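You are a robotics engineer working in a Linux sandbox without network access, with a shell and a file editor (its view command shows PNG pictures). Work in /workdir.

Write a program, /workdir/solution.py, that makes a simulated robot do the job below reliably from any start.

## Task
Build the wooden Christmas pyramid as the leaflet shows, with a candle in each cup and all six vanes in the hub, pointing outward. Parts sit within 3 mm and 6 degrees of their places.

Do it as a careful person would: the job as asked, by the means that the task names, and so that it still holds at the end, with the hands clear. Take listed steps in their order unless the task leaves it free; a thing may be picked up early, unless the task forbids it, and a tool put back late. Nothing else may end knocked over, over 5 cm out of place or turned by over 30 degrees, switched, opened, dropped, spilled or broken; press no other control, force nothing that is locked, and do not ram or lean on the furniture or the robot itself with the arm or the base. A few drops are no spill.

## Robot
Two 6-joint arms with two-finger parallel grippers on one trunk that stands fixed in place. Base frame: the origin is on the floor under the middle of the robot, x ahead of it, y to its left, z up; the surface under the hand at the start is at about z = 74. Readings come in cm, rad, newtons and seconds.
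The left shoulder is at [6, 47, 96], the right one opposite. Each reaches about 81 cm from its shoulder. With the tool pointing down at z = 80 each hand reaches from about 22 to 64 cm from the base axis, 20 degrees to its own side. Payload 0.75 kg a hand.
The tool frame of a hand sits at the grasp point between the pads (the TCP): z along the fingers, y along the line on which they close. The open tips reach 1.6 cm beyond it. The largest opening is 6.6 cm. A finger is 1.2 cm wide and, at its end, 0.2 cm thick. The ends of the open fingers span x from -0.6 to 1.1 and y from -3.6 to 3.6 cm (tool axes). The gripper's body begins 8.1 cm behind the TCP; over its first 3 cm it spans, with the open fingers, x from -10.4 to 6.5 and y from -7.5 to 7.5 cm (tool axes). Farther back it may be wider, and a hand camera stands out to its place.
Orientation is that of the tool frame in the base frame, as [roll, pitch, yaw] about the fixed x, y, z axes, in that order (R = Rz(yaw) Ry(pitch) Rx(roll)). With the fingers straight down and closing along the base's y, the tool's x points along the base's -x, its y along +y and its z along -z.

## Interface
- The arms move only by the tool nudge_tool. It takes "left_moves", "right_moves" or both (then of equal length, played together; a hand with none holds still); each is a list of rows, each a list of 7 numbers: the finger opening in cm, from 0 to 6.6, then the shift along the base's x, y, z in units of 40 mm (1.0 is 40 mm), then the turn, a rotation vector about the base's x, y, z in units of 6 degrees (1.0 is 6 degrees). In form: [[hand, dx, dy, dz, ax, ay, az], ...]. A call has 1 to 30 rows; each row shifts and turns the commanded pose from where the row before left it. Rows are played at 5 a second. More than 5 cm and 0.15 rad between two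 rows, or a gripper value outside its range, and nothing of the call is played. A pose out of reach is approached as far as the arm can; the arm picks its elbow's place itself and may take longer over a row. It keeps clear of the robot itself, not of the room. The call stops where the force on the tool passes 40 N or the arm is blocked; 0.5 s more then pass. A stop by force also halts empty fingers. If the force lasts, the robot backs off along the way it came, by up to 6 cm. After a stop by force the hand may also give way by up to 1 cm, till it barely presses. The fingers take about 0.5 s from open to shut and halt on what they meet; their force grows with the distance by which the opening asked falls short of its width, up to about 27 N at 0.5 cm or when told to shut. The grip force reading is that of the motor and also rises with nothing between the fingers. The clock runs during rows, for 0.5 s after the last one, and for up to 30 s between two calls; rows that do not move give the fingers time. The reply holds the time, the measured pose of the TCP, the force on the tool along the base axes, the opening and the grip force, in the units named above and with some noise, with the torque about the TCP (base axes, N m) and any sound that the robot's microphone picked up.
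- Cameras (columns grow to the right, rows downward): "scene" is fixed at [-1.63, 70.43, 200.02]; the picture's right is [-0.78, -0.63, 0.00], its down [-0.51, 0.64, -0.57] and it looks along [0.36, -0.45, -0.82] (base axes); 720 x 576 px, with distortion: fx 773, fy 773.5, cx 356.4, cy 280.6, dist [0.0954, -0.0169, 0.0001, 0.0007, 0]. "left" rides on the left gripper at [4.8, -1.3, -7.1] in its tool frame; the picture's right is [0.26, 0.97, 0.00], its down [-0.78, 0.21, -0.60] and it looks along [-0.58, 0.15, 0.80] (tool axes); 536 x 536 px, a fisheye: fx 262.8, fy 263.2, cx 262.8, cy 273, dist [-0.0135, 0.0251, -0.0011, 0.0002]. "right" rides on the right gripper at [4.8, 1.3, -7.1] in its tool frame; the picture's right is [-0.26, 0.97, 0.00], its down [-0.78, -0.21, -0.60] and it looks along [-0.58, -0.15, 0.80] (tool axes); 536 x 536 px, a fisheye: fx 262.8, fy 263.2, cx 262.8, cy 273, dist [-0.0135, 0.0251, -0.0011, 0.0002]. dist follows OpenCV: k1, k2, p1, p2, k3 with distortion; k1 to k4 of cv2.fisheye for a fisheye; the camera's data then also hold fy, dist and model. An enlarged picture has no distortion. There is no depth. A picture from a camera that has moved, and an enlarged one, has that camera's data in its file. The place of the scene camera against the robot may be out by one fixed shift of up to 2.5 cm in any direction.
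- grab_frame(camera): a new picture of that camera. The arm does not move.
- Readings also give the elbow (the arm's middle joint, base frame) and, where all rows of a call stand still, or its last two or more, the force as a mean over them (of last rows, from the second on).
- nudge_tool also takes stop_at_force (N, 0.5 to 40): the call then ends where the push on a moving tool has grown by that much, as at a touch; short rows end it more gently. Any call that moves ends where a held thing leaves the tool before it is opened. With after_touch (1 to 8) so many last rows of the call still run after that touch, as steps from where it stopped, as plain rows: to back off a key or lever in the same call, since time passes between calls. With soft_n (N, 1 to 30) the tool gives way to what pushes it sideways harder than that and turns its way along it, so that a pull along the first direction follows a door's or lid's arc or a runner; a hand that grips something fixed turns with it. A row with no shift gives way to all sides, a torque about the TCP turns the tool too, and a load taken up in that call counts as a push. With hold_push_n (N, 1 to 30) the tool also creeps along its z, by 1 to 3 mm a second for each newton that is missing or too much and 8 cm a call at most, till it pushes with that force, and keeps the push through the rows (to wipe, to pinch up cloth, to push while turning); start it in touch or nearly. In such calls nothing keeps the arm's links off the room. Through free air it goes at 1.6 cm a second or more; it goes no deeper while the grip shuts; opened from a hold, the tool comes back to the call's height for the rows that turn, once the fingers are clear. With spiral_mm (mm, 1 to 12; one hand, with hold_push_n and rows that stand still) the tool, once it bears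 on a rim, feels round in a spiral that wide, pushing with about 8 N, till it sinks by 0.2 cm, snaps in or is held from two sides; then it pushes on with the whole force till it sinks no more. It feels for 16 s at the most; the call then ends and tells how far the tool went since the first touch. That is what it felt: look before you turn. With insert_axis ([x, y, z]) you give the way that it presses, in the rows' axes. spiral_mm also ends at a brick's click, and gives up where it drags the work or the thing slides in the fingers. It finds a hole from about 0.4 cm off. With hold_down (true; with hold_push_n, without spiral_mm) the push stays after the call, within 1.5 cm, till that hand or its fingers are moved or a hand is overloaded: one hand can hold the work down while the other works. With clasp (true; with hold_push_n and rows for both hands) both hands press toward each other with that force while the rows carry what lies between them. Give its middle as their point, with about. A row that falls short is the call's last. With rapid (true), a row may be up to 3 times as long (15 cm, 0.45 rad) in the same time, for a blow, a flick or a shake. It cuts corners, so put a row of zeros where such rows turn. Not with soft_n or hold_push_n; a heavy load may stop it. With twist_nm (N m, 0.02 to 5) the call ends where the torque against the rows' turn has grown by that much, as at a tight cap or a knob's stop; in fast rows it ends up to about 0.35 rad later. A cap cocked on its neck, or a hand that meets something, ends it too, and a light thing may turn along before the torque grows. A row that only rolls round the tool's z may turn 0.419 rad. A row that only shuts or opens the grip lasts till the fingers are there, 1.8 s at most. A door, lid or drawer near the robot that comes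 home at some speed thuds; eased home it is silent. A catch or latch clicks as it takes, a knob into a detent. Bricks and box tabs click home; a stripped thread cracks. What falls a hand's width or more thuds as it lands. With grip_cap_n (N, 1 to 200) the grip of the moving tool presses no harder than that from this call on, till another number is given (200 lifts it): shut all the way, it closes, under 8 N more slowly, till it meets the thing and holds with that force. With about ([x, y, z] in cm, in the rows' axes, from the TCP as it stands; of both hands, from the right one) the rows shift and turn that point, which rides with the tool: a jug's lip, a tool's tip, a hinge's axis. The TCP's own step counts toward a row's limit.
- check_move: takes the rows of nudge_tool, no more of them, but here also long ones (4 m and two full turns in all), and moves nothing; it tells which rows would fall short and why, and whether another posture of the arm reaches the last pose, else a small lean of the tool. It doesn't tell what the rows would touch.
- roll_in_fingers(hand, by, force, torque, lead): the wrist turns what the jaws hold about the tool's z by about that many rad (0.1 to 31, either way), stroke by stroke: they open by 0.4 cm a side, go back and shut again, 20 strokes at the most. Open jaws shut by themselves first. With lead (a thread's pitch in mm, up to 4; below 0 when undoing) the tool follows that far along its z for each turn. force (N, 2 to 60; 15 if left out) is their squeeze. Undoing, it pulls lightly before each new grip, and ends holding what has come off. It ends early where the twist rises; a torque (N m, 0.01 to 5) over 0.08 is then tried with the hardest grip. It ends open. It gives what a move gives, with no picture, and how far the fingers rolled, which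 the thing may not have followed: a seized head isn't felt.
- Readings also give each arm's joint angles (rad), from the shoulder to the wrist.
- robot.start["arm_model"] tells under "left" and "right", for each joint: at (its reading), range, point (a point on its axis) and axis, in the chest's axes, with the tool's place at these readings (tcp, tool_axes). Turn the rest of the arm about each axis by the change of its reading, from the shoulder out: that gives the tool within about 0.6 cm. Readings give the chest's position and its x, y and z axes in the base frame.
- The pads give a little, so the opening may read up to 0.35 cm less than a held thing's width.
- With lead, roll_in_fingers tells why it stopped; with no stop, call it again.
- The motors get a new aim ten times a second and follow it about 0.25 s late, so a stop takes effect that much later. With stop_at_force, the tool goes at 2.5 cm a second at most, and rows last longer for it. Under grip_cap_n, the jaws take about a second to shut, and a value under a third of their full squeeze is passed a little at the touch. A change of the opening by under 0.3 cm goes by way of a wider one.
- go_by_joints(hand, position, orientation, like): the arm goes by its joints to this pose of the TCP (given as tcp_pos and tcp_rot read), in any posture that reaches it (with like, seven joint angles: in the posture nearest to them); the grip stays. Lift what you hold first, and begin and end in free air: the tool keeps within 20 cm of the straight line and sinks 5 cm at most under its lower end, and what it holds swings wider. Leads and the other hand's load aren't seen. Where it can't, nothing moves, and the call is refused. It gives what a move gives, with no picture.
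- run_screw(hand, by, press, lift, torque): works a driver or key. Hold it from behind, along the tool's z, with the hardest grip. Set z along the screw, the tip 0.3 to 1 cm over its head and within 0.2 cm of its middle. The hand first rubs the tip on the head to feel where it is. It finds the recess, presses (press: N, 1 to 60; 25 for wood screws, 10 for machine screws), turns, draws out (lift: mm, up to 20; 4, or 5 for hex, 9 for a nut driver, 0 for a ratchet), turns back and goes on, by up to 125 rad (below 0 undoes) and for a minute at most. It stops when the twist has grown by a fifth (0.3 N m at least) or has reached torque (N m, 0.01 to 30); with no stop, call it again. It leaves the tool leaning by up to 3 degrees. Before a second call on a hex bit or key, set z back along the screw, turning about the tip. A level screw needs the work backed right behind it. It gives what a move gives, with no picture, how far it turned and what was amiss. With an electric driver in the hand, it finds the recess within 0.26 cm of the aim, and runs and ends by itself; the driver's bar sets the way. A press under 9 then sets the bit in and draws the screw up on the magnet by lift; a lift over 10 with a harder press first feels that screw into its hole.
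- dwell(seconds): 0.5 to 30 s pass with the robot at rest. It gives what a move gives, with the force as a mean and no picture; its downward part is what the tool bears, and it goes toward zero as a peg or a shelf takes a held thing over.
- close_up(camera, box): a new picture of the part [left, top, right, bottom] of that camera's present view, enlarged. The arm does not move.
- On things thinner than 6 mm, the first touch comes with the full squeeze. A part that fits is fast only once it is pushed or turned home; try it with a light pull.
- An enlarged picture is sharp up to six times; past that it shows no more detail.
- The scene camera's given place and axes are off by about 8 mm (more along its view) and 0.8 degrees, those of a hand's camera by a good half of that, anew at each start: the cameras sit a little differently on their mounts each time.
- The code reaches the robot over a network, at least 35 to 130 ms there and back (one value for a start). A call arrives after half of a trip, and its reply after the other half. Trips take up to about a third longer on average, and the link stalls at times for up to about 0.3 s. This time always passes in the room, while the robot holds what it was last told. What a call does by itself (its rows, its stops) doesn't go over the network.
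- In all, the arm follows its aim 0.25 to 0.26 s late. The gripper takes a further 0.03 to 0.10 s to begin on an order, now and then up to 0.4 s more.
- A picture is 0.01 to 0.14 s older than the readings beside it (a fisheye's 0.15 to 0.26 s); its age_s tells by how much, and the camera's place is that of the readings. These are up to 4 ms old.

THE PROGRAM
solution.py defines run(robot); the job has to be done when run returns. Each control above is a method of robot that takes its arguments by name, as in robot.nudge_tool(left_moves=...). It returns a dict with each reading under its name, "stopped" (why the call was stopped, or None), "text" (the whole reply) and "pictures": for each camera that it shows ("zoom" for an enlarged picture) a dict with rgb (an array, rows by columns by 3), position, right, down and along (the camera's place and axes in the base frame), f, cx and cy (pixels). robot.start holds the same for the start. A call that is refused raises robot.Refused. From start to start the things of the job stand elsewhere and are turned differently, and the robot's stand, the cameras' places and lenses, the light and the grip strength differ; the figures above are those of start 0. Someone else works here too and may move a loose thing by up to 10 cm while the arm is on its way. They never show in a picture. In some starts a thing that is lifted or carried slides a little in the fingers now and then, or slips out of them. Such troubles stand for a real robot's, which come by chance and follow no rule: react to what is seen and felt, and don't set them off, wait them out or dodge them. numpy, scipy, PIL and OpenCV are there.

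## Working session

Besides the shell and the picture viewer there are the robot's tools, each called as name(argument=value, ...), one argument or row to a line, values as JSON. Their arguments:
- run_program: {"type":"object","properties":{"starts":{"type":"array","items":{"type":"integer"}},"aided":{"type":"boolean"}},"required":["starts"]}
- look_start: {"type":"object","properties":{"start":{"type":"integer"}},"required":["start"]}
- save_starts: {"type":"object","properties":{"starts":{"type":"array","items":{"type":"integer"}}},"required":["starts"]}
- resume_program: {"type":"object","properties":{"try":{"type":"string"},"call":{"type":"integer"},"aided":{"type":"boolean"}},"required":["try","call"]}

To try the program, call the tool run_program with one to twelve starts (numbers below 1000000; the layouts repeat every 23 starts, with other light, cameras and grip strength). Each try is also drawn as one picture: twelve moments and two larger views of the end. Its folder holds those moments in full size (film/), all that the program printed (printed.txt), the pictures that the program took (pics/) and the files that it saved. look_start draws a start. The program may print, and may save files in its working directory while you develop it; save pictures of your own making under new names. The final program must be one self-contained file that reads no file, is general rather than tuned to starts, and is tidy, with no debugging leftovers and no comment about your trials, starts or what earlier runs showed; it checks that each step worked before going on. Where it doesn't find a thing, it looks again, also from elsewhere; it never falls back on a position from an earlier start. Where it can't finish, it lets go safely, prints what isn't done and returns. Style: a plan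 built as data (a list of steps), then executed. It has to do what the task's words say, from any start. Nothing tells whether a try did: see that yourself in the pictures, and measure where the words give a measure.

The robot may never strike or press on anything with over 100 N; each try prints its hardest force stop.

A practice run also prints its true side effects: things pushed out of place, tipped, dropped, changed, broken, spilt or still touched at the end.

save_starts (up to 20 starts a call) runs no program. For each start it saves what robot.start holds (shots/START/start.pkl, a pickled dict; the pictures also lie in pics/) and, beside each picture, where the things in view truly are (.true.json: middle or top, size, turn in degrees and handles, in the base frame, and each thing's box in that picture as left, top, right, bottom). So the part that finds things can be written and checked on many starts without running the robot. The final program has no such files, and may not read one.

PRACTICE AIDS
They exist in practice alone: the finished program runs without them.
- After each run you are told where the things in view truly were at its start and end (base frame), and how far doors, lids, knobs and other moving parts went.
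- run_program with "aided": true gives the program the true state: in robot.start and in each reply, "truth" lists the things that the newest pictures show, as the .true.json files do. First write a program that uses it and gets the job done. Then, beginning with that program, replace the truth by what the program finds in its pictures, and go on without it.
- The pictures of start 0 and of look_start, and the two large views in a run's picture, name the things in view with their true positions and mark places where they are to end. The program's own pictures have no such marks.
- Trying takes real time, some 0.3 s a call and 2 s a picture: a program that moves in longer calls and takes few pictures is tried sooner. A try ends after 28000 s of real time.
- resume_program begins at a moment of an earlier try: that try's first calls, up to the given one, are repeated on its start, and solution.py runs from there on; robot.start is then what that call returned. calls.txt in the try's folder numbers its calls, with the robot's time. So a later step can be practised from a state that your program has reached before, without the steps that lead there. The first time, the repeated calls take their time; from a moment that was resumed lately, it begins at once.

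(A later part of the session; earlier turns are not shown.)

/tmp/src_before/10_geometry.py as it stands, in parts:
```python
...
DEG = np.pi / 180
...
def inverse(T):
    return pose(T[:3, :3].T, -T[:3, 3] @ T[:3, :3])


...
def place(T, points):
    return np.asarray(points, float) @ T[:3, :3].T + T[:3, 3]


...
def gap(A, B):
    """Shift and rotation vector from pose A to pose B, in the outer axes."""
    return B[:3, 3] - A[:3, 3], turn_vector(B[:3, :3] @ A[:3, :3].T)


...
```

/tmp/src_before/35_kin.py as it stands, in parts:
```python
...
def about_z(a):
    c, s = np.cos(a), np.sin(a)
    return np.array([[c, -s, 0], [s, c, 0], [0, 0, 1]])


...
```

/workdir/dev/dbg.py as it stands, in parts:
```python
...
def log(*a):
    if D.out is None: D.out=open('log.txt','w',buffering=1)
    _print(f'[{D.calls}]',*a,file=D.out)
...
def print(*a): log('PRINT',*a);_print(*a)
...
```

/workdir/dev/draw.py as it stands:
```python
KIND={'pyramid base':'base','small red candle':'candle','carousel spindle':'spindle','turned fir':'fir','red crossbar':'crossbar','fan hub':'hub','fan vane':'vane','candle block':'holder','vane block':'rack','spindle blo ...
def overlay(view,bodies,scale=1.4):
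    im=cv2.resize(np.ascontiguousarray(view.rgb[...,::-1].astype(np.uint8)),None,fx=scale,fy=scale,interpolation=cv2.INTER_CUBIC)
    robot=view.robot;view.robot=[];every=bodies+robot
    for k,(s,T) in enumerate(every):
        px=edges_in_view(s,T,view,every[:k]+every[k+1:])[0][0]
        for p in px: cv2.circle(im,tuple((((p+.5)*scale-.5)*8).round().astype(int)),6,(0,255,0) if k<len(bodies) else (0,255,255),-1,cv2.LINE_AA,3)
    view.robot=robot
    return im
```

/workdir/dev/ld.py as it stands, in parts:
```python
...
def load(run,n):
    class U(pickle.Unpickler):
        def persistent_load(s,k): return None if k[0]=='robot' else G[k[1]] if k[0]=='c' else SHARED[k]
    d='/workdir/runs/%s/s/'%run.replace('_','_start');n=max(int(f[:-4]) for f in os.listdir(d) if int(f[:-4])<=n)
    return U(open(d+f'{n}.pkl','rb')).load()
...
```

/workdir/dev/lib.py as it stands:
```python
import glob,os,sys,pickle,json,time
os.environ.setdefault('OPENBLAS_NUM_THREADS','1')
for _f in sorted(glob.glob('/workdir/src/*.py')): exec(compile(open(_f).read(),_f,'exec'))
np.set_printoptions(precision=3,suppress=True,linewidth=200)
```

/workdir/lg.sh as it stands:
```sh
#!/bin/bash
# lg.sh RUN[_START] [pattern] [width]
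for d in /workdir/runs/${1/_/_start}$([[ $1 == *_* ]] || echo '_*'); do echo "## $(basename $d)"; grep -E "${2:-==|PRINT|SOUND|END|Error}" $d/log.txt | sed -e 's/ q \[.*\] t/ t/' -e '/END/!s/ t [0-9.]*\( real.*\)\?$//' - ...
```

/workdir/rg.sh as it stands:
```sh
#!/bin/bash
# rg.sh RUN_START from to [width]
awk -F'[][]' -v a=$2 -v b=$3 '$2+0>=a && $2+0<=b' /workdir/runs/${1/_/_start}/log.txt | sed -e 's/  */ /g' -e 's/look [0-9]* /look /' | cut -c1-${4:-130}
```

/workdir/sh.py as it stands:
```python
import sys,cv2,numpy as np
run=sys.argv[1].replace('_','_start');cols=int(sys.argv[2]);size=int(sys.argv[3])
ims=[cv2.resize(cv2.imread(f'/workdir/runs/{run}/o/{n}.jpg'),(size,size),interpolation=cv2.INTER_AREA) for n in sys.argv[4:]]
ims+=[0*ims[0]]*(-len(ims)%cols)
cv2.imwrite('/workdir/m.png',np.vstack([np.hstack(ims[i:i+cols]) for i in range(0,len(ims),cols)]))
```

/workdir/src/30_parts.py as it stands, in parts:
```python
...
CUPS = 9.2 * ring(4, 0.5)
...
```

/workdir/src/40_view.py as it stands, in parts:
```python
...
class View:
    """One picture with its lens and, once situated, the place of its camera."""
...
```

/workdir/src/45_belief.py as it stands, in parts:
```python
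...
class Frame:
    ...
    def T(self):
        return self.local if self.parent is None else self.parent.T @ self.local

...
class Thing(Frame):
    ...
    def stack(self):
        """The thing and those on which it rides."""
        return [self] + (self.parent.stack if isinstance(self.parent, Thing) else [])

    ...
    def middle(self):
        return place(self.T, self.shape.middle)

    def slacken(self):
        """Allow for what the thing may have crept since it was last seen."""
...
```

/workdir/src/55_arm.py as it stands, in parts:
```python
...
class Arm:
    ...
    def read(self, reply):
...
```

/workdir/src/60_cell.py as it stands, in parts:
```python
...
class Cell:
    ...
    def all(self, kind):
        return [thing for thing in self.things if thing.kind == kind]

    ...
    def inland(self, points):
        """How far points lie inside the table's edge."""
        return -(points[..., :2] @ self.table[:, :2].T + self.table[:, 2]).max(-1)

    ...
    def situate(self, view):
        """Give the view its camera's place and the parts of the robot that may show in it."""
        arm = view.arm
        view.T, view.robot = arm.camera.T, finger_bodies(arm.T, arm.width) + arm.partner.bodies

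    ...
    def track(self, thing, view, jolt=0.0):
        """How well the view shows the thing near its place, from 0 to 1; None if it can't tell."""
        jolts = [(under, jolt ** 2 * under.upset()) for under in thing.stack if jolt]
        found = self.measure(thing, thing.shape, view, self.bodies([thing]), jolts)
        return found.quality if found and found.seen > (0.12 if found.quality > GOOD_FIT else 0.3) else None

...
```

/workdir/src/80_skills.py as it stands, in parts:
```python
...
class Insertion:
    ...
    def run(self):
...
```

View /workdir/m1.png

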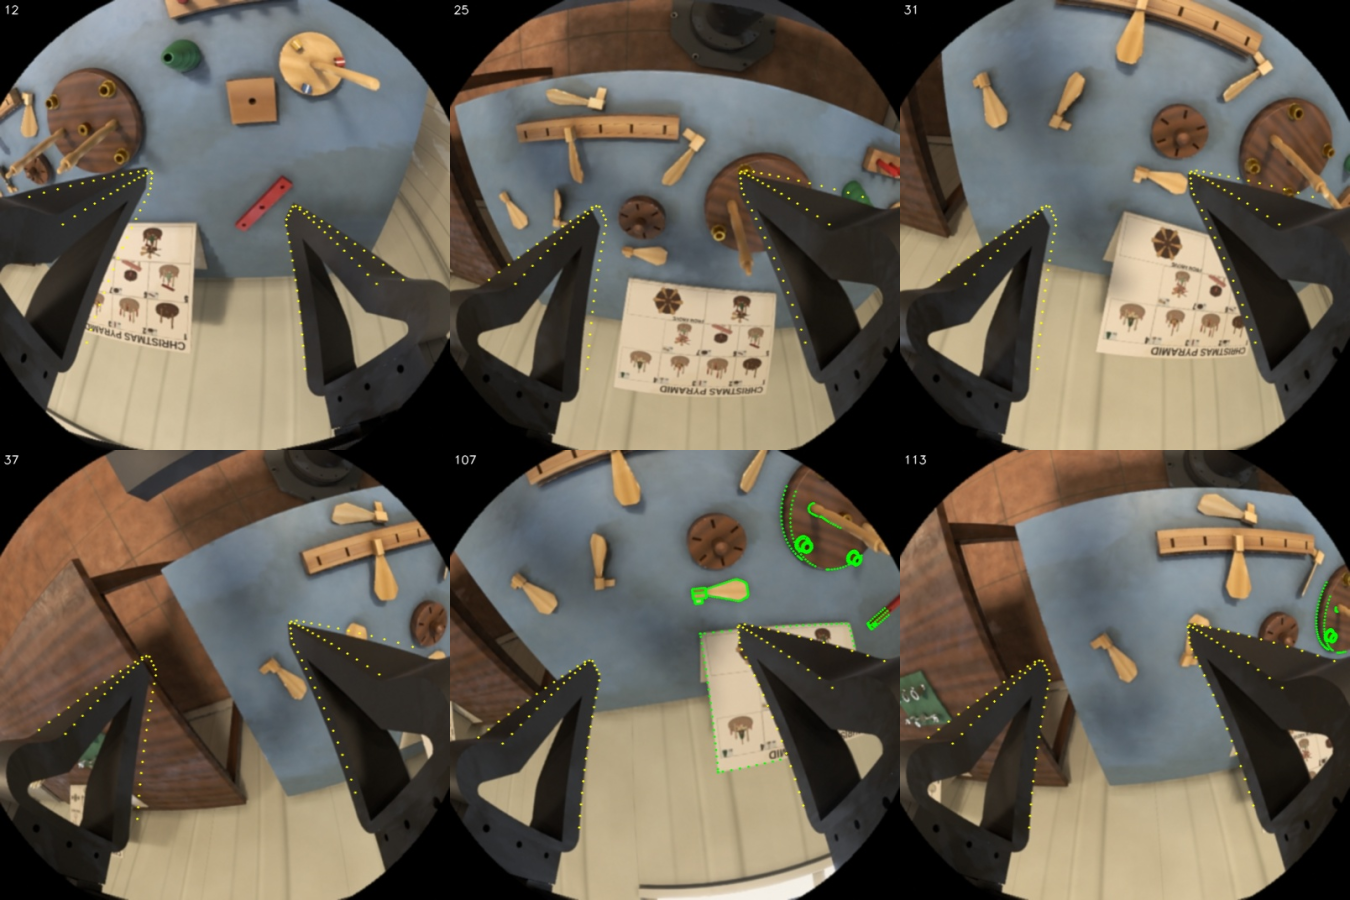

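View /workdir/m.png

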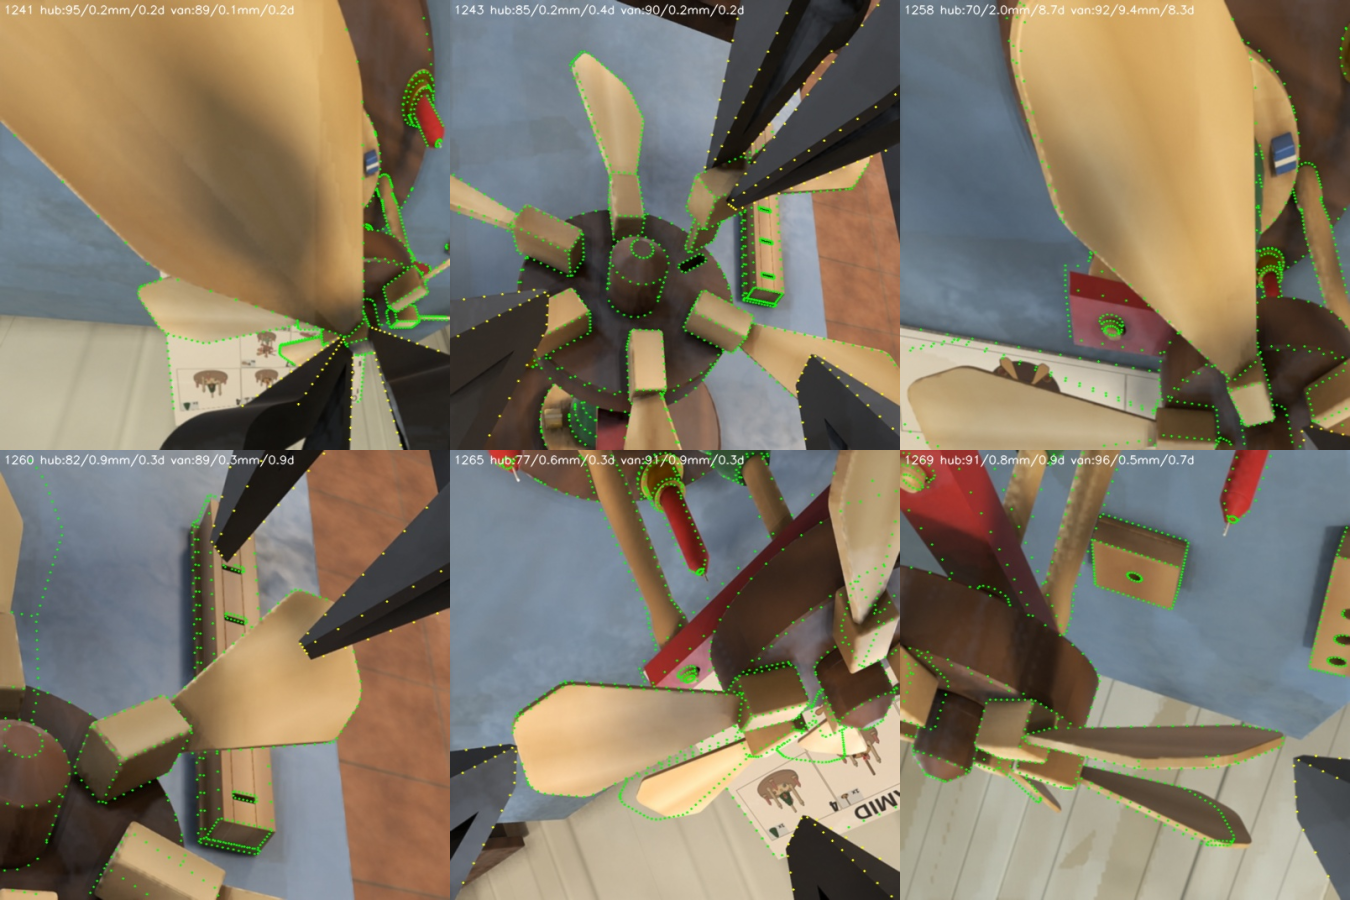

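```bash
cd /workdir; ./rg.sh 023_3 40 60; python3 sh.py 023_3 3 450 80 82 89 91 94 96; ls runs/023_start3/film; cat dev/ld.py; tail -22 runs/023_start3/calls.txt | cut -c1-150
```

```text
[40] look r bas:67/5.4mm/0.4d bas:74/1.0mm/0.1d lea:97/2.0mm/0.2d fir:80/1.1mm/0.1d cro:77/0.8mm/0.1d spi:88/1.2mm/0.1d rac:71/1.6
[40] == missing []
[40] == slide_base t 64.9
[44] look l bas:83/0.9mm/0.1d
[46] look l bas:81/0.2mm/0.0d lea:96/1.0mm/0.1d fir:86/0.4mm/0.0d cro:88/0.4mm/0.1d rac:68/0.9mm/0.1d van:65/0.9mm/0.3d van:60/0.3
[49] look l bas:86/0.4mm/0.1d
[52] look l bas:78/0.3mm/0.0d
[53] went [ 1.5 -7.4 -23. ] miss [ 0.7 -0.4 1. ] F [-6. 2.5 1.8]
[54] jaws l 0 2.01 moved [ 0.37 -0.42 -0. ] [-7.2 3.9 2. ]
[55] went [-30.5 22.8 0.6] miss [-0.2 3.8 -0.7] F [ 7.4 -6.4 -5.5]
[57] jaws l 2.51 2.49 moved [-0.7 -0.25 0.01] [0. 0.5 0.4]
[60] look l bas:86/1.5mm/0.7d
[60] == pick candle left w 1.4 tilt 60 camup skew 0 q [ 0.76 0.73 1.78 -0.74 1.49 -0.49] t 117.1 real 158 cpu 27
00_0s.png
01_13s.png
02_26s.png
03_41s.png
04_54s.png
05_65s.png
06_96s.png
07_108s.png
08_126s.png
09_141s.png
10_163s.png
11_172s.png
exec(open('/workdir/dev/lib.py').read())
exec(open('/workdir/dev/draw.py').read())
G=globals()
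SHARED={**{('s',k):s for k,s in SHAPES.items()},**{('p',st.part,i,j):p for j,st in enumerate(PLAN) for i,p in enumerate(st.places)}}
def load(run,n):
    class U(pickle.Unpickler):
        def persistent_load(s,k): return None if k[0]=='robot' else G[k[1]] if k[0]=='c' else SHARED[k]
    d='/workdir/runs/%s/s/'%run.replace('_','_start');n=max(int(f[:-4]) for f in os.listdir(d) if int(f[:-4])<=n)
    return U(open(d+f'{n}.pkl','rb')).load()
def moves(run):
    f=open('/workdir/runs/%s/moves.pkl'%run.replace('_','_start'),'rb');M=[]
    while 1:
        try: M.append(pickle.load(f))
        except EOFError: return M
def gname(l):
    return f"{l.action[:3]}{l.arm.hand[0].upper()}{l.grip.width}/{angle(l.tool[:3,2],-Z)/DEG:.0f}{'^' if l.tool[2,0]>0.1 else ''}"+('~%.0f'%(norm(turn_vector(l.grip.skew[:3,:3]))/DEG) if l.action=='pick' and l.grip.skew.trace()<3.99 else '')
75 140.6 s dwell
76 140.6 s close_up
77 147.8 s nudge_tool
78 150.9 s nudge_tool
79 152.0 s dwell
80 152.1 s close_up
81 153.2 s dwell
82 153.2 s grab_frame
83 155.8 s nudge_tool
84 162.5 s nudge_tool
85 163.9 s nudge_tool
86 164.9 s nudge_tool
87 165.8 s nudge_tool
88 166.9 s dwell
89 166.9 s close_up
90 168.1 s dwell
91 168.1 s close_up
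92 169.4 s nudge_tool
93 170.5 s dwell
94 170.5 s grab_frame
95 171.6 s dwell
96 171.7 s grab_frame
```

View /workdir/m.png

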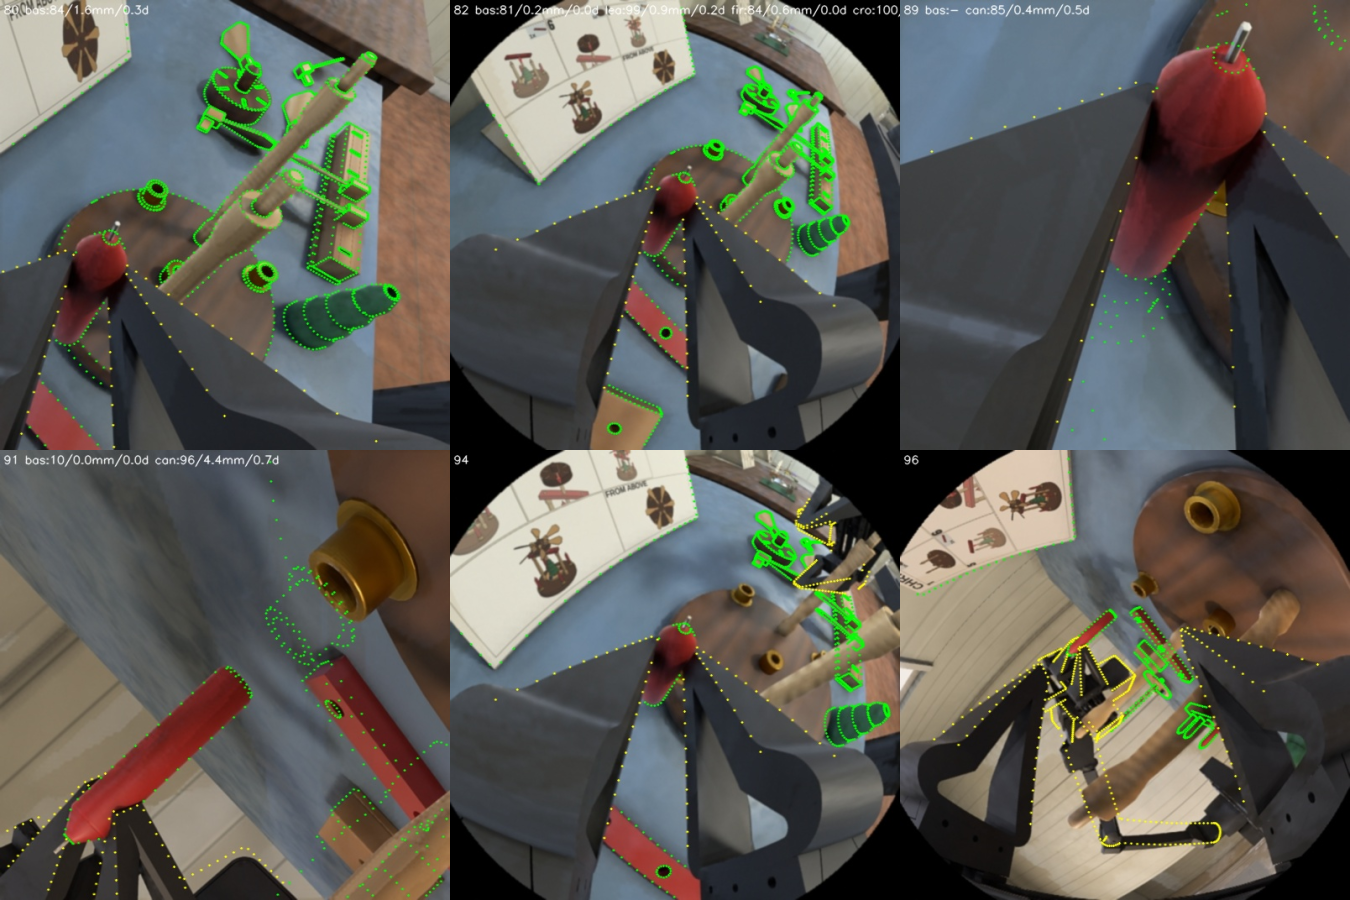

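```bash
cd /workdir; cat > /tmp/t.py <<'E'
exec(open('/workdir/dev/ld.py').read())
for r in '12 2 3 7 15 16 17 19 1 13'.split():
    c=load('023_'+r,120 if r=='12' else 41)
    g=np.stack(np.meshgrid(np.arange(10,110),np.arange(-90,90),74,indexing='ij'),-1).reshape(-1,3)
    p=g[c.inland(g)>0];print(r,p.min(0)[:2],p.max(0)[:2],len(p))
    if r=='12':
        h=ConvexHull(p[:,:2]);print(p[h.vertices,:2].tolist())
        print([(t.kind,t.middle.round(1).tolist()) for t in c.things])
        for a in c.arms.values(): print(a.errors.round(3))
E
python3 /tmp/t.py; ./rg.sh 023_12 160 200 120; ls runs/023_start12/pics | head -5; cat runs/023_start12/pics/$(ls runs/023_start12/pics | grep json | sed -n 5p) | head -c 600
```

```text
12 [ 31 -20] [76 64] 2461
[[31, 64], [31, 38], [33, 34], [57, -8], [60, -13], [63, -16], [68, -19], [70, -20], [73, -20], [74, -19], [75, -12], [76, -3], [76, 12], [64, 54], [62, 60], [60, 64]]
[('base', [50.1, 1.5, 83.1]), ('leaflet', [83.8, -5.2, 87.3]), ('fir', [43.3, 22.1, 78.0]), ('crossbar', [74.1, 31.5, 74.6]), ('spindle', [46.7, 40.8, 83.9]), ('holder', [34.7, 30.3, 75.0]), ('candle', [34.4, 36.4, 78.0]), ('candle', [34.9, 24.3, 78.1]), ('candle', [34.6, 32.3, 78.0]), ('candle', [34.7, 28.4, 78.1]), ('stand', [52.2, 31.4, 75.0]), ('vane', [65.0, -21.0, 75.0])]
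[-0.009  0.009  0.006  0.055 -0.017  0.014 -0.    -0.001 -0.005  0.004 -0.073  0.069  0.603 -0.    -0.     0.     0.    -0.     0.   ]
[ 0.022 -0.01  -0.006 -0.084  0.021 -0.016  0.     0.001 -0.004  0.002  0.057  0.037 -0.531  0.    -0.     0.     0.    -0.    -0.   ]
2 [ 36 -47] [104  79] 8651
3 [ 35 -52] [104  74] 8778
7 [ 30 -62] [100  64] 8755
15 [ 30 -57] [101  70] 9184
16 [ 25 -57] [96 69] 8976
17 [ 36 -58] [104  69] 8832
19 [ 31 -62] [93 65] 6523
1 [ 30 -53] [100  74] 9057
13 [ 30 -67] [102  60] 9287
[160] went [ 1.1 -0.5 -1. ] miss [-0.7 0.5 -3.5] F [-7.7 4.7 5.2]
[161] went [ 0.1 -0.3 0.1] miss [-0.9 0.7 -4.6] F [-1.7 2.2 6.6]
[162] went [ 0.1 0.1 -0. ] miss [-1. 0.6 -4.5] F [-3.5 2. 6.7]
[162] lower 0.63 -> 0.02 (-1.50) False
[164] jaws l 1.76 1.75 moved [-0.56 -0.32 0.38] [-0.3 0.8 1. ]
[167] look l bas:84/0.2mm/0.1d can:91/0.6mm/0.1d
[169] look r bas:90/0.3mm/0.0d can:92/0.7mm/0.3d
[169] -> candle est [57.63 6.82 79.8 ] tilt 0 TRUE [57.8, 7.5, 79.8] yaw 140.0 tilt 0 seat err [ 0.08 -0.21 -0. ] tilt 0
[169] PRINT Setback: the candle is not where it was
[169] == look_for candle t 364.6
[174] look l
[177] look l
[181] look l
[185] look l bas:79/0.4mm/0.0d fir:94/0.4mm/0.1d spi:89/0.3mm/0.0d hol:87/0.2mm/0.1d can:88/0.1mm/0.0d can:91/0.2mm/0.1d
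[185] -> True candle est [34.7 28.38 78.09] tilt 0 TRUE [34.7, 28.8, 78.1] yaw -87.0 tilt 0
[185] == missing ['rack', 'hub', 'vane', 'vane', 'vane', 'vane', 'vane']
[185] PRINT Setback: the candle is not where it was
[185] == look_for candle t 416.1
[189] look l
[192] look l
[196] look l
[199] look l bas:79/0.7mm/0.1d lea:92/1.2mm/0.1d fir:87/0.4mm/0.0d cro:78/1.1mm/0.2d spi:61/0.1mm/0.0d hol:86/0.4mm/0.0d
[199] -> True candle est [34.75 28.38 78.1 ] tilt 0 TRUE [34.7, 28.8, 78.1] yaw -87.0 tilt 0
[199] == missing ['rack', 'hub', 'vane', 'vane', 'vane', 'vane', 'vane']
[199] PRINT Setback: the candle is not where it was
[199] == look_for candle t 455.6
000_left.json
000_left.png
000_right.json
000_right.png
000_scene.json
{"position": [40.38, 15.54, 110.61], "right": [0.5076, 0.8593, -0.0628], "down": [0.5632, -0.2759, 0.7789], "along": [0.652, -0.4308, -0.624], "f": 262.8, "cx": 262.8, "cy": 273.0, "fy": 263.2, "dist": [-0.0135, 0.0251, -0.0011, 0.0002], "model": "fisheye", "age_s": 0.202}
```

```bash
cd /workdir; for s in 1 19; do grep -n -B7 -A4 'PRINT Setback' runs/023_start$s/log.txt | sed -e 's/^[0-9]*[-:]//' -e 's/  */ /g' -e 's/look [0-9]* /look /' | cut -c1-125; done; grep -h '=>' runs/023_start{1,13,15,16,19}/log.txt | grep -E 'vane|hub' | sed -e 's/.*True //' -e 's/est.*seat err//' | paste -sd' ' | cut -c1-1800
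```

```text
[34] look r
[37] look r
[40] look r bas:69/6.5mm/0.5d bas:68/1.1mm/0.1d lea:78/0.9mm/0.1d fir:68/1.9mm/0.1d cro:47/2.1mm/0.2d spi:79/4.0mm/0.3d rac:7
[40] == missing ['stand']
[40] == slide_base t 68.0
[42] == MOVED base [52.9, 11.3, 83.0] [57.2, 16.4, 83.0] hands [56. 20. 92.] [ 27. -47. 106.]
[44] look l bas:0/0.0mm/0.0d
[44] PRINT Setback: the base is not where it was
[44] == look_for base t 108.1
[46] look l
[48] look r bas:64/1.8mm/0.1d
[48] -> True base est [57.08 16.2 83.05] tilt 0 TRUE [57.2, 16.4, 83.0] yaw -167.0 tilt 0
-
[875] went [ 0.9 0. -3.8] miss [0.2 0.1 0.3] F [-7. -2.7 2.7]
[876] went [-2.1 -0.4 -6.3] miss [2.3 0.4 2.8] F [-1.5 -0.8 1.6]
[877] went [ 1.8 1.9 -0.1] miss [ 0.5 -1.5 -3.4] F [-7.3 -2.8 6.3]
[878] went [0.8 0.5 0. ] miss [-0.4 -1.9 -3.5] F [-0.8 -1.1 7. ]
[878] lower 0.97 -> -0.05 (-0.50) False
[880] jaws r 2.17 2.16 moved [-0.13 0.3 0.31] [-0.7 0. -1. ]
[883] look r van:1/0.0mm/0.0d
[883] PRINT Setback: the vane is not where it was
[883] == look_for vane t 1335.5
[887] look r
[891] look r
[895] look r
-
[997] look l hub:83/0.5mm/1.6d van:92/1.5mm/2.7d
[999] look r hub:97/0.4mm/0.3d van:94/0.2mm/0.8d
[999] -> vane est [47.66 21.73 95.36] tilt 4 TRUE [47.7, 22.0, 95.4] yaw 143.0 tilt 4 seat err [ 0.46 -0.03 0.28] tilt 2.7 ya
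[999] == pick vane right w 0.26 tilt 34 camup skew 22 q [ 0.82 0.42 2.3 -0.85 0.8 0.22] t 1546.1 real 1299 cpu 115
[1004] look r van:95/0.8mm/0.1d
[1006] look r bas:11/0.0mm/0.0d fir:0/0.0mm/0.0d spi:0/0.0mm/0.0d rac:69/0.4mm/0.1d can:0/0.0mm/0.0d can:0/0.0mm/0.0d van:79/
[1006] -> vane est [ 32.62 -33.17 75.09] tilt 76 TRUE [32.7, -32.8, 75.0] yaw -101.0 tilt 76
[1006] PRINT Setback: the candle is not where it was
[1006] == look_for candle t 1561.7
[1011] look l
[1016] look l
[1020] look l
[603] went [ 0.1 -0.3 2.8] miss [-1.6 0.5 -4.2] F [7.8 2.6 1. ]
[604] went [ 1. -0.3 3.5] miss [-2.6 0.8 -5.6] F [-1.6 -1. 6.6]
[605] STOPPED stopped in row 2 (right hand): the held thing left the tool; the commanded pose is now the measured one
[606] jaws r 0 0.02 moved [-1.98 -1.66 -0.4 ] [-5.3 -1.3 -0.4]
[608] jaws r 0.52 0.61 moved [0.59 0.32 0.71] [ 2.1 -0.2 1.2]
[611] look r van:6/0.0mm/0.0d
[611] -> vane est [ 67.03 -31.76 75.09] tilt 77 TRUE [65.1, -33.0, 75.0] yaw 141.0 tilt 76
[611] PRINT Setback: the vane is not where it was
[611] == look_for vane t 831.2
[614] look r
[617] look r
[622] look r
hub  [0.14 0.29 0.26] tilt 0.1 vane  [0.48 0.23 0.78] tilt 2.4 yaw 0.2 vane  [ 0.51 -0.16  0.74] tilt 1.6 yaw 0.5 vane  [0.62 0.18 0.88] tilt 1.8 yaw 0.6 vane  [0.59 0.56 0.76] tilt 2.4 yaw 1.4 vane  [0.55 0.48 0.8 ] tilt 1.6 yaw 3.3 vane  [0.25 0.29 0.9 ] tilt 2.1 yaw 0.3 hub  [-0.05  0.06  0.64] tilt 0.6 vane  [ 0.28 -0.44  0.75] tilt 1.9 yaw -1.0 vane  [0.48 0.08 1.27] tilt 2.0 yaw -0.5 vane  [ 0.52 -0.3   0.71] tilt 2.2 yaw -2.9 vane  [0.45 0.02 0.74] tilt 2.0 yaw -1.2 vane  [ 0.4  -0.3   0.58] tilt 2.7 yaw 0.0 vane  [ 0.37 -0.16  0.79] tilt 1.6 yaw 0.0 hub  [0.29 0.57 0.81] tilt 0.4 vane  [0.65 0.22 0.87] tilt 1.7 yaw 3.0 vane  [0.44 0.03 1.02] tilt 1.8 yaw 0.0 vane  [0.58 0.33 0.88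] tilt 2.6 yaw 1.0 vane  [ 0.48 -0.34  0.78] tilt 1.5 yaw 0.6 vane  [0.59 0.03 0.79] tilt 1.7 yaw 0.3 vane  [0.51 0.19 0.82] tilt 2.5 yaw 0.1 hub  [-0.5   0.47  0.09] tilt 0.4 vane  [0.44 0.41 0.88] tilt 2.3 yaw 0.4 vane  [0.48 0.17 1.2 ] tilt 2.0 yaw 0.2 vane  [ 0.61 -0.15  1.04] tilt 1.4 yaw -0.5 vane  [0.29 0.12 0.94] tilt 2.8 yaw 0.6 vane  [ 0.46 -0.07  0.81] tilt 2.8 yaw 1.3 vane  [ 0.42 -0.5   1.29] tilt 1.1 yaw 0.1 hub  [0.19 0.48 0.77] tilt 0.5 vane  [ 0.43 -0.13  0.6 ] tilt 2.7 yaw 0.1 vane  [0.35 0.18 0.67] tilt 1.6 yaw 2.8 vane  [0.36 0.5  0.65] tilt 2.5 yaw 0.6 vane  [0.48 0.14 0.88] tilt 1.5 yaw 0.6 vane  [0.41 0.52 0.82] tilt 1.6 yaw 1.7 vane  [0.34 0.38 0.78] tilt 2.0 yaw 0.4
```

```bash
cd /workdir; ./rg.sh 023_1 975 1060 170 | grep -v 'look [lr]$'; python3 sh.py 023_1 3 450 997 999 1006; ./lg.sh 023_1 '== (pick|lay|pass|seat|turn|look)' 60 | grep -o '\[8[0-9][0-9]\].*' | cut -c1-900
```

```text
[976] look r hub:88/0.7mm/0.5d van:95/0.5mm/0.1d
[977] settle 1 [-1.08 -1.46 0.58]
[979] look l hub:88/0.3mm/0.4d van:95/0.1mm/0.1d
[981] look r hub:86/0.3mm/0.4d van:96/0.2mm/0.1d
[985] lined up above 0.8 off 0.5
[986] went [ 0.1 0. -2.9] miss [ 0.3 0.5 -0.6] F [ 7.1 -5.5 1.8]
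[987] went [-0.5 0.4 -4. ] miss [0.9 0.2 0.5] F [ 8.5 -5.9 1.7]
[987] lower 1.98 -> 1.29 (1.30) True
[988] went [ 0.8 0.8 -5.9] miss [ 0.1 -0.3 1.5] F [ 3.5 -3.7 2.7]
[988] lower 1.29 -> 0.70 (1.20) True
[989] went [ 0.1 0.2 -6.6] miss [ 0.1 -0.2 2.1] F [ 0.4 -0.3 2. ]
[990] went [ 1.1 0.2 -1.6] miss [-0.9 -0. -2.9] F [ 3.1 -2.4 9.9]
[991] went [ 0.6 0.1 -0.1] miss [-1.4 -0. -4.4] F [ 1.7 -2.2 10.8]
[992] went [-0. 0.2 -0. ] miss [-1.4 -0.2 -4.5] F [ 1.8 -0.7 9. ]
[992] lower 0.70 -> -0.13 (-1.50) False
[994] jaws l 1.56 1.6 moved [0.38 0.59 0.15] [ 3.1 -1.6 1.1]
[997] look l hub:83/0.5mm/1.6d van:92/1.5mm/2.7d
[999] look r hub:97/0.4mm/0.3d van:94/0.2mm/0.8d
[999] -> vane est [47.66 21.73 95.36] tilt 4 TRUE [47.7, 22.0, 95.4] yaw 143.0 tilt 4 seat err [ 0.46 -0.03 0.28] tilt 2.7 yaw 0.5
[999] == pick vane right w 0.26 tilt 34 camup skew 22 q [ 0.82 0.42 2.3 -0.85 0.8 0.22] t 1546.1 real 1299 cpu 115
[1004] look r van:95/0.8mm/0.1d
[1006] look r bas:11/0.0mm/0.0d fir:0/0.0mm/0.0d spi:0/0.0mm/0.0d rac:69/0.4mm/0.1d can:0/0.0mm/0.0d can:0/0.0mm/0.0d van:79/0.3mm/0.1d van:86/0.2mm/0.1d
[1006] -> vane est [ 32.62 -33.17 75.09] tilt 76 TRUE [32.7, -32.8, 75.0] yaw -101.0 tilt 76
[1006] PRINT Setback: the candle is not where it was
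[1006] == look_for candle t 1561.7
[1025] look l bas:70/0.4mm/0.1d lea:100/0.5mm/0.1d fir:64/0.3mm/0.0d cro:56/0.2mm/0.0d spi:73/0.1mm/0.0d rac:33/0.0mm/0.0d hol:89/0.7mm/0.1d can:92/0.1mm/0.0d can:85/0.2m
[1025] -> True candle est [49.54 9.11 79.6 ] tilt 0 TRUE [49.6, 9.5, 79.8] yaw -58.0 tilt 0 seat err [ 0.68 -0.42 -1.83] tilt 0.4
[1025] == missing ['stand']
[1025] == pick vane right w 1.2 tilt 40 skew 0 q [ 0.71 0.9 1.29 0.81 1.11 -1.03] t 1630.8 real 1350 cpu 122
[1029] look r van:89/0.3mm/0.1d
[1031] look r bas:67/0.4mm/0.0d fir:58/0.4mm/0.0d cro:88/0.5mm/0.1d spi:61/0.1mm/0.0d rac:66/1.0mm/0.1d hol:95/0.3mm/0.0d can:88/0.1mm/0.0d hub:89/0.1mm/0.1d van:25/0.0mm
[1034] look r van:96/0.3mm/0.1d
[1037] look r van:95/0.3mm/0.0d
[1038] went [ -9.5 11.4 -15.7] miss [0.5 0.4 0.8] F [-5.6 -5.4 3.2]
[1039] jaws r 0 1.1 moved [ 1.49 1.73 -0.21] [1.9 0.9 2.8]
[1042] look r van:94/1.0mm/0.3d
[1042] -> vane est [35.69 -7. 79.25] tilt 32 TRUE [35.8, -6.6, 79.2] yaw -96.0 tilt 32
[1042] == lay vane right w 1.2 tilt 47 skew 0 q [ 0.13 0.88 1.41 1.07 0.93 -0.84] t 1660.3 real 1377 cpu 123
[1045] look r bas:67/0.4mm/0.0d lea:100/0.1mm/0.0d fir:62/0.3mm/0.0d cro:85/0.5mm/0.1d spi:75/0.2mm/0.0d can:92/0.1mm/0.0d can:94/0.3mm/0.0d can:90/0.4mm/0.2d can:100/0.1
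[1047] look r van:93/0.0mm/0.1d
[1049] went [ 0.2 -0.1 -3.3] miss [ 0.1 -0.2 -0.2] F [0.7 0.1 2.2]
[1050] went [-0. -0.6 -2.6] miss [ 0.1 0.5 -0.9] F [-7.1 -0.8 2.2]
[1051] went [ 0.1 -0.2 -2.3] miss [ 0. 0.7 -1.2] F [-5.9 -1.2 3.4]
[1052] went [-0.4 -0. -2. ] miss [ 0.4 0.7 -1.5] F [-5.8 -0.5 2.6]
[1053] went [ 0.8 0.4 -1.1] miss [-0.4 0.3 -2.4] F [-7.4 -0.8 4.2]
[1054] went [ 0.5 0.2 -0.1] miss [-0.9 0.1 -3.4] F [-8.1 -1. 5.1]
[1055] went [1.2 0.6 0.1] miss [-2.1 -0.5 -3.6] F [0.3 0. 2.1]
[1055] lower 1.05 -> -0.07 (-0.50) False
[1057] jaws r 1.59 1.57 moved [0.02 0.34 0.38] [ 2.8 1.8 -0.7]
[1060] look r van:94/4.4mm/1.8d
[1060] -> vane est [ 53.78 -27.07 75.09] tilt 77 TRUE [53.8, -26.7, 75.0] yaw -150.0 tilt 76
[1060] == pick vane right w 0.26 tilt 46 camup skew 0 q [ 0.69 0.74 1.74 -1.18 0.87 -2.27] t 1684.9 real 1400 cpu 124
[817] seat vane left w 1.2 tilt 11  [850] pick vane right w 2.45 tilt 5  [883] look_for vane [899] turn_hub hub 75 [917] pick vane right w 2.45 tilt 9  [935] pass vane right w 2.45 tilt 76 camup  [962] seat vane left w 1.2 tilt 10  [999] pick vane right w 0.26 tilt 34 camup skew 22 [1006] look_for candle [1025] pick vane right w 1.2 tilt 40  [1042] lay vane right w 1.2 tilt 47  [1060] pick vane right w 0.26 tilt 46 camup  [1077] pass vane right w 0.26 tilt 66  [1103] seat vane left w 1.2 tilt 18  [1140] turn_hub hub 75 [1158] pick vane right w 0.26 tilt 35 camup skew 44 [1179] pass vane right w 0.26 tilt 68 skew 44 [1203] seat vane left w 1.2 tilt 18 camup 
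```

View /workdir/m.png

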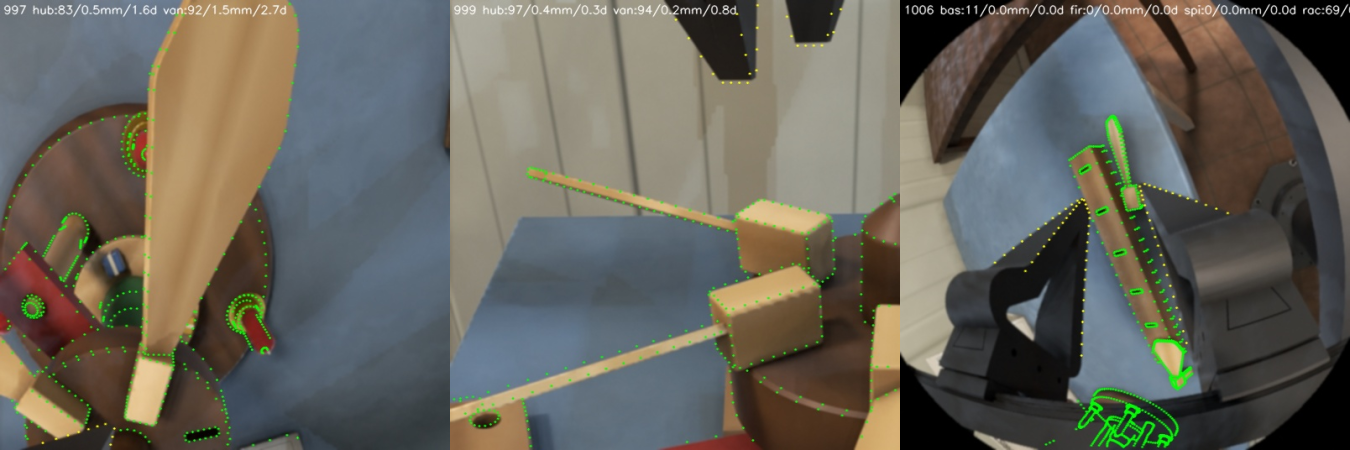

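```bash
cd /workdir; ls runs/023_start7/pics | tail -3; grep -c . runs/023_start7/calls.txt; cat >> dev/ld.py <<'E'
import json,glob
def pic(run,n,cell,hand):
    d='/workdir/runs/%s/'%run.replace('_','_start')
    k=sum(1 for l in open(d+'calls.txt') if l.split() and l.split()[0].isdigit() and int(l.split()[0])<=n and l.split()[-1] in('close_up','grab_frame'))
    fs=sorted((f for f in glob.glob(d+'pics/*.png') if '/000_' not in f),key=lambda f:int(os.path.basename(f).split('_')[0]))
    f=fs[k-1];p=json.load(open(f[:-3]+'json'));p['rgb']=cv2.imread(f)[...,::-1]
    v=View(p);v.arm=cell.arms[hand];v.readings=cell.reply;cell.situate(v);return v
E
ls runs/023_start7/pics/*.png | wc -l; grep -cE 'close_up|grab' runs/023_start7/calls.txt; du -sh runs; df -h /workdir | tail -1
```

```text
996_zoom.png
998_left.json
998_left.png
1724
437
434
2.9G	runs
/dev/vda        252G  4.4G   77G   6% /
```

```bash
cd /workdir; cp -r src bak/src_b; cat > /tmp/t.py <<'E'
exec(open('/workdir/dev/ld.py').read())
_fit=fit
def fit(*a):
    r=_fit(*a)
    if r: print('   fit q %.2f seen %.2f'%(r.quality,r.seen),r.change[:3]*10,r.change[3:]/DEG,'prior',np.sqrt(np.diag(a[2]))[3:]/DEG,'post',np.sqrt(np.diag(r.cov))[3:]/DEG)
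    return r
for k in range(2):
    c=load('023_7',1257);hub=c.all('hub')[0];v=[t for t in c.all('vane') if norm(t.middle-[46.8,-1.6,95.5])<2][0]
    for t in v.stack: t.slacken()
    for n,h in((1258,'right'),(1260,'left')):
        w=pic('023_7',n,c,h)
        for t in(hub,v): print(n,t.kind,c.track(t,w,1.0))
    E=inverse(v.seat.T)@v.T;print(E[:3,3]*10,E[1,0]/DEG)
E
python3 /tmp/t.py
```

```text
   fit q 0.70 seen 0.36 [-0.476 -0.978 -0.338] [ 2.414 -0.205 -8.368] prior [0.913 0.91  2.334] post [0.319 0.255 0.299]
   fit q 0.73 seen 0.36 [-0.432 -0.95  -0.265] [ 2.562 -0.274 -8.689] prior [ 3.604  3.629 12.773] post [0.392 0.257 0.307]
1258 hub 0.7047445314633258
   fit q 0.93 seen 0.84 [0.835 4.125 0.613] [-1.427  3.198  7.558] prior [2.339 2.346 2.344] post [0.598 0.233 0.102]
1258 vane 0.9314818395152253
   fit q 0.82 seen 0.26 [-0.503 -1.181 -0.701] [-0.099 -0.398  0.131] prior [0.392 0.351 0.38 ] post [0.137 0.175 0.276]
1260 hub 0.81539641425825
   fit q 0.88 seen 0.78 [ 0.598  0.681 -0.21 ] [ 1.043 -0.509 -0.314] prior [0.648 0.349 0.281] post [0.341 0.14  0.097]
1260 vane 0.8842919762346094
[0.28  3.171 0.436] 6.178168240003769
   fit q 0.70 seen 0.36 [-0.477 -0.98  -0.333] [ 2.416 -0.207 -8.364] prior [0.913 0.91  2.334] post [0.319 0.255 0.3  ]
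   fit q 0.70 seen 0.36 [-0.462 -0.921 -0.342] [ 2.547 -0.172 -8.745] prior [ 3.604  3.629 12.773] post [0.381 0.276 0.314]
1258 hub 0.7043610282404036
   fit q 0.95 seen 0.83 [0.842 4.134 0.602] [-1.435  3.139  7.549] prior [2.339 2.346 2.344] post [0.604 0.234 0.103]
1258 vane 0.9455154430755471
   fit q 0.82 seen 0.26 [-0.537 -1.027 -0.557] [-0.09  -0.417  0.151] prior [0.392 0.351 0.38 ] post [0.137 0.175 0.277]
1260 hub 0.8171958787975335
   fit q 0.88 seen 0.78 [ 0.611  0.7   -0.223] [ 1.06  -0.483 -0.322] prior [0.653 0.349 0.281] post [0.342 0.139 0.097]
1260 vane 0.8841961565471831
[0.286 3.18  0.429] 6.150072788631913
```

```bash
cd /workdir; cat dev/ed.py; cat dev/plan.py; cat > /tmp/t.py <<'E'
exec(open('/workdir/dev/ld.py').read())
import re
for r in '1 2 3 7 13 15 17 19'.split():
    L=open(f'/workdir/runs/023_start{r}/log.txt').read().split('\n')
    k=[i for i,l in enumerate(L) if 'jaws' in l][0];n=int(re.match(r'\[(\d+)',L[k])[1])
    a=load('023_'+r,n);b=load('023_'+r,n+8 if r!='2' else n)
    A=a.kit[0].T;B=b.kit[0].T;h='left' if 'jaws l' in L[k] else 'right'
    cup=min(place(A,CUPS),key=lambda p:norm((p-a.arms[h].T[:3,3])[:2]))-A[:3,3]
    s,w=gap(A,B);print(r,h,'cup',cup[:2].round(1),'shift',s[:2].round(1),'spin %.1f'%(w[2]/DEG),'natural %.1f'%(np.cross(about_z(w[2]/2)@cup,s)[2]/121/DEG),L[k+1][:70])
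E
python3 /tmp/t.py
```

```text
def sub(f,a,b):
    f='/workdir/src/'+f+'.py' if '/' not in f else f
    s=open(f).read(); assert s.count(a)==1,(f,a[:60],s.count(a)); open(f,'w').write(s.replace(a,b))
exec(open('/workdir/dev/lib.py').read())
class Fake:
    def __init__(s,start): s.start=start
def gname(t,l):
    return f"{l.action[:3]}{l.arm.hand[0].upper()}{l.grip.width}/{angle(l.tool[:3,2],-Z)/DEG:.0f}{'^' if l.tool[2,0]>0.1 else ''}"+('~%.0f'%(norm(turn_vector(l.grip.skew[:3,:3]))/DEG) if l.action=='pick' and l.grip.skew.trace()<3.99 else '')
def world(st):
    W,table=pickle.load(open(f'/workdir/dev/world{st}.pkl','rb'))
    cell=Cell(Fake(pickle.load(open('/workdir/shots/0/start.pkl','rb'))));cell.table=table
    for k,T in W:
        t=next(t for t in cell.kit if t.kind==k and not t.found);t.local=T;t.found=True;t.origin=T
    return cell
if __name__=='__main__':
  def shove(arm,tools,thing): out.append(f"shove{arm.hand[0].upper()}/{angle(tools[0][:3,2],-Z)/DEG:.0f} {(tools[-1][:3,3]-tools[0][:3,3])[:2].round()}")
  def look_for(*a): pass
  def sight(*a): pass
  for st in sys.argv[1:]:
    cell=world(st);t0=time.time();b=cell.all('base')[0].T;out=[]
    for n in range(30):
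        if not undone(cell): break
        step=undone(cell)[0];t,legs=plan_step(cell,step)
        st_=easier_stand(cell,step) if step.part=='candle' else None
        if st_ is not None: B=cell.kit[0];out.append('slide %s %.0f'%(gap(B.T,st_)[0][:2].round(),gap(B.T,st_)[1][2]/DEG));B.local=st_;continue
        if os.environ.get('C') and step.part!='candle': break
        h=legs and legs[-1].taker.spin
        if h: out.append('turn %.0f'%(h/DEG));turn_hub(cell,legs[-1].taker.host,np.clip(h,-1.3,1.3));continue
        if not legs:
            try: rake(cell,t);continue
            except Lost: out.append('!!NO RAKE '+t.kind);break
        out.append(f"{t.kind[:3]} "+' '.join(gname(t,l) for l in legs))
        s=legs[-1].taker;t.parent,t.local,t.seat=s.host,s.local,s
    print(st,len(undone(cell)),'%.0fs'%(time.time()-t0),' | '.join(out))
1 left cup [-7.8  4.9] shift [-3.3  1.2] spin 4.7 natural 2.6 [62]    went [-36.5   5.4   0.5] miss [-5.4 -4.6 -0.7] F [10.  -2.5 -3
2 left cup [-6.2 -6.8] shift [0. 0.] spin 0.0 natural 0.0 [58]    went [ 1.1 -5.2  0.1] miss [-4.6 -3.4 -0.1] F [-5.2  6.6  1.5]
3 left cup [-4.8  7.8] shift [-2.7  2.4] spin 2.3 natural 4.3 [55]    went [-30.5  22.8   0.6] miss [-0.2  3.8 -0.7] F [ 7.4 -6.4 -5
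7 left cup [-6.6  6.4] shift [-2.9  0.4] spin 5.4 natural 7.0 [56]    went [-34.2  -2.5   0.5] miss [-9.6 -8.2 -0.6] F [ 7.3 -3.9 -3
13 right cup [-4.4 -8.1] shift [-3.6  0.2] spin -21.2 natural -12.9 [56]    went [-62.6  23.6   0.1] miss [-10.4   8.9  -0.1] F [9.1 4.7 0
15 left cup [-6.7  6.3] shift [-2.2  0.8] spin -1.8 natural 4.3 [55]    went [-19.1   9.7   0.2] miss [-5.9 -3.7 -0.2] F [ 5.8 -2.5 -5
17 left cup [-6.4  6.6] shift [-2.7 -0.9] spin 5.0 natural 10.8 [56]    went [-32.5 -14.9  -0. ] miss [-13.  -13.5   0.2] F [ 9.  -2.4
19 left cup [-3.3  8.6] shift [-4.5 -0.8] spin 19.7 natural 18.7 [58]    went [-72.1 -24.6  -0.4] miss [-9.3 -8.3  0.3] F [ 7.7 -3.   0
```

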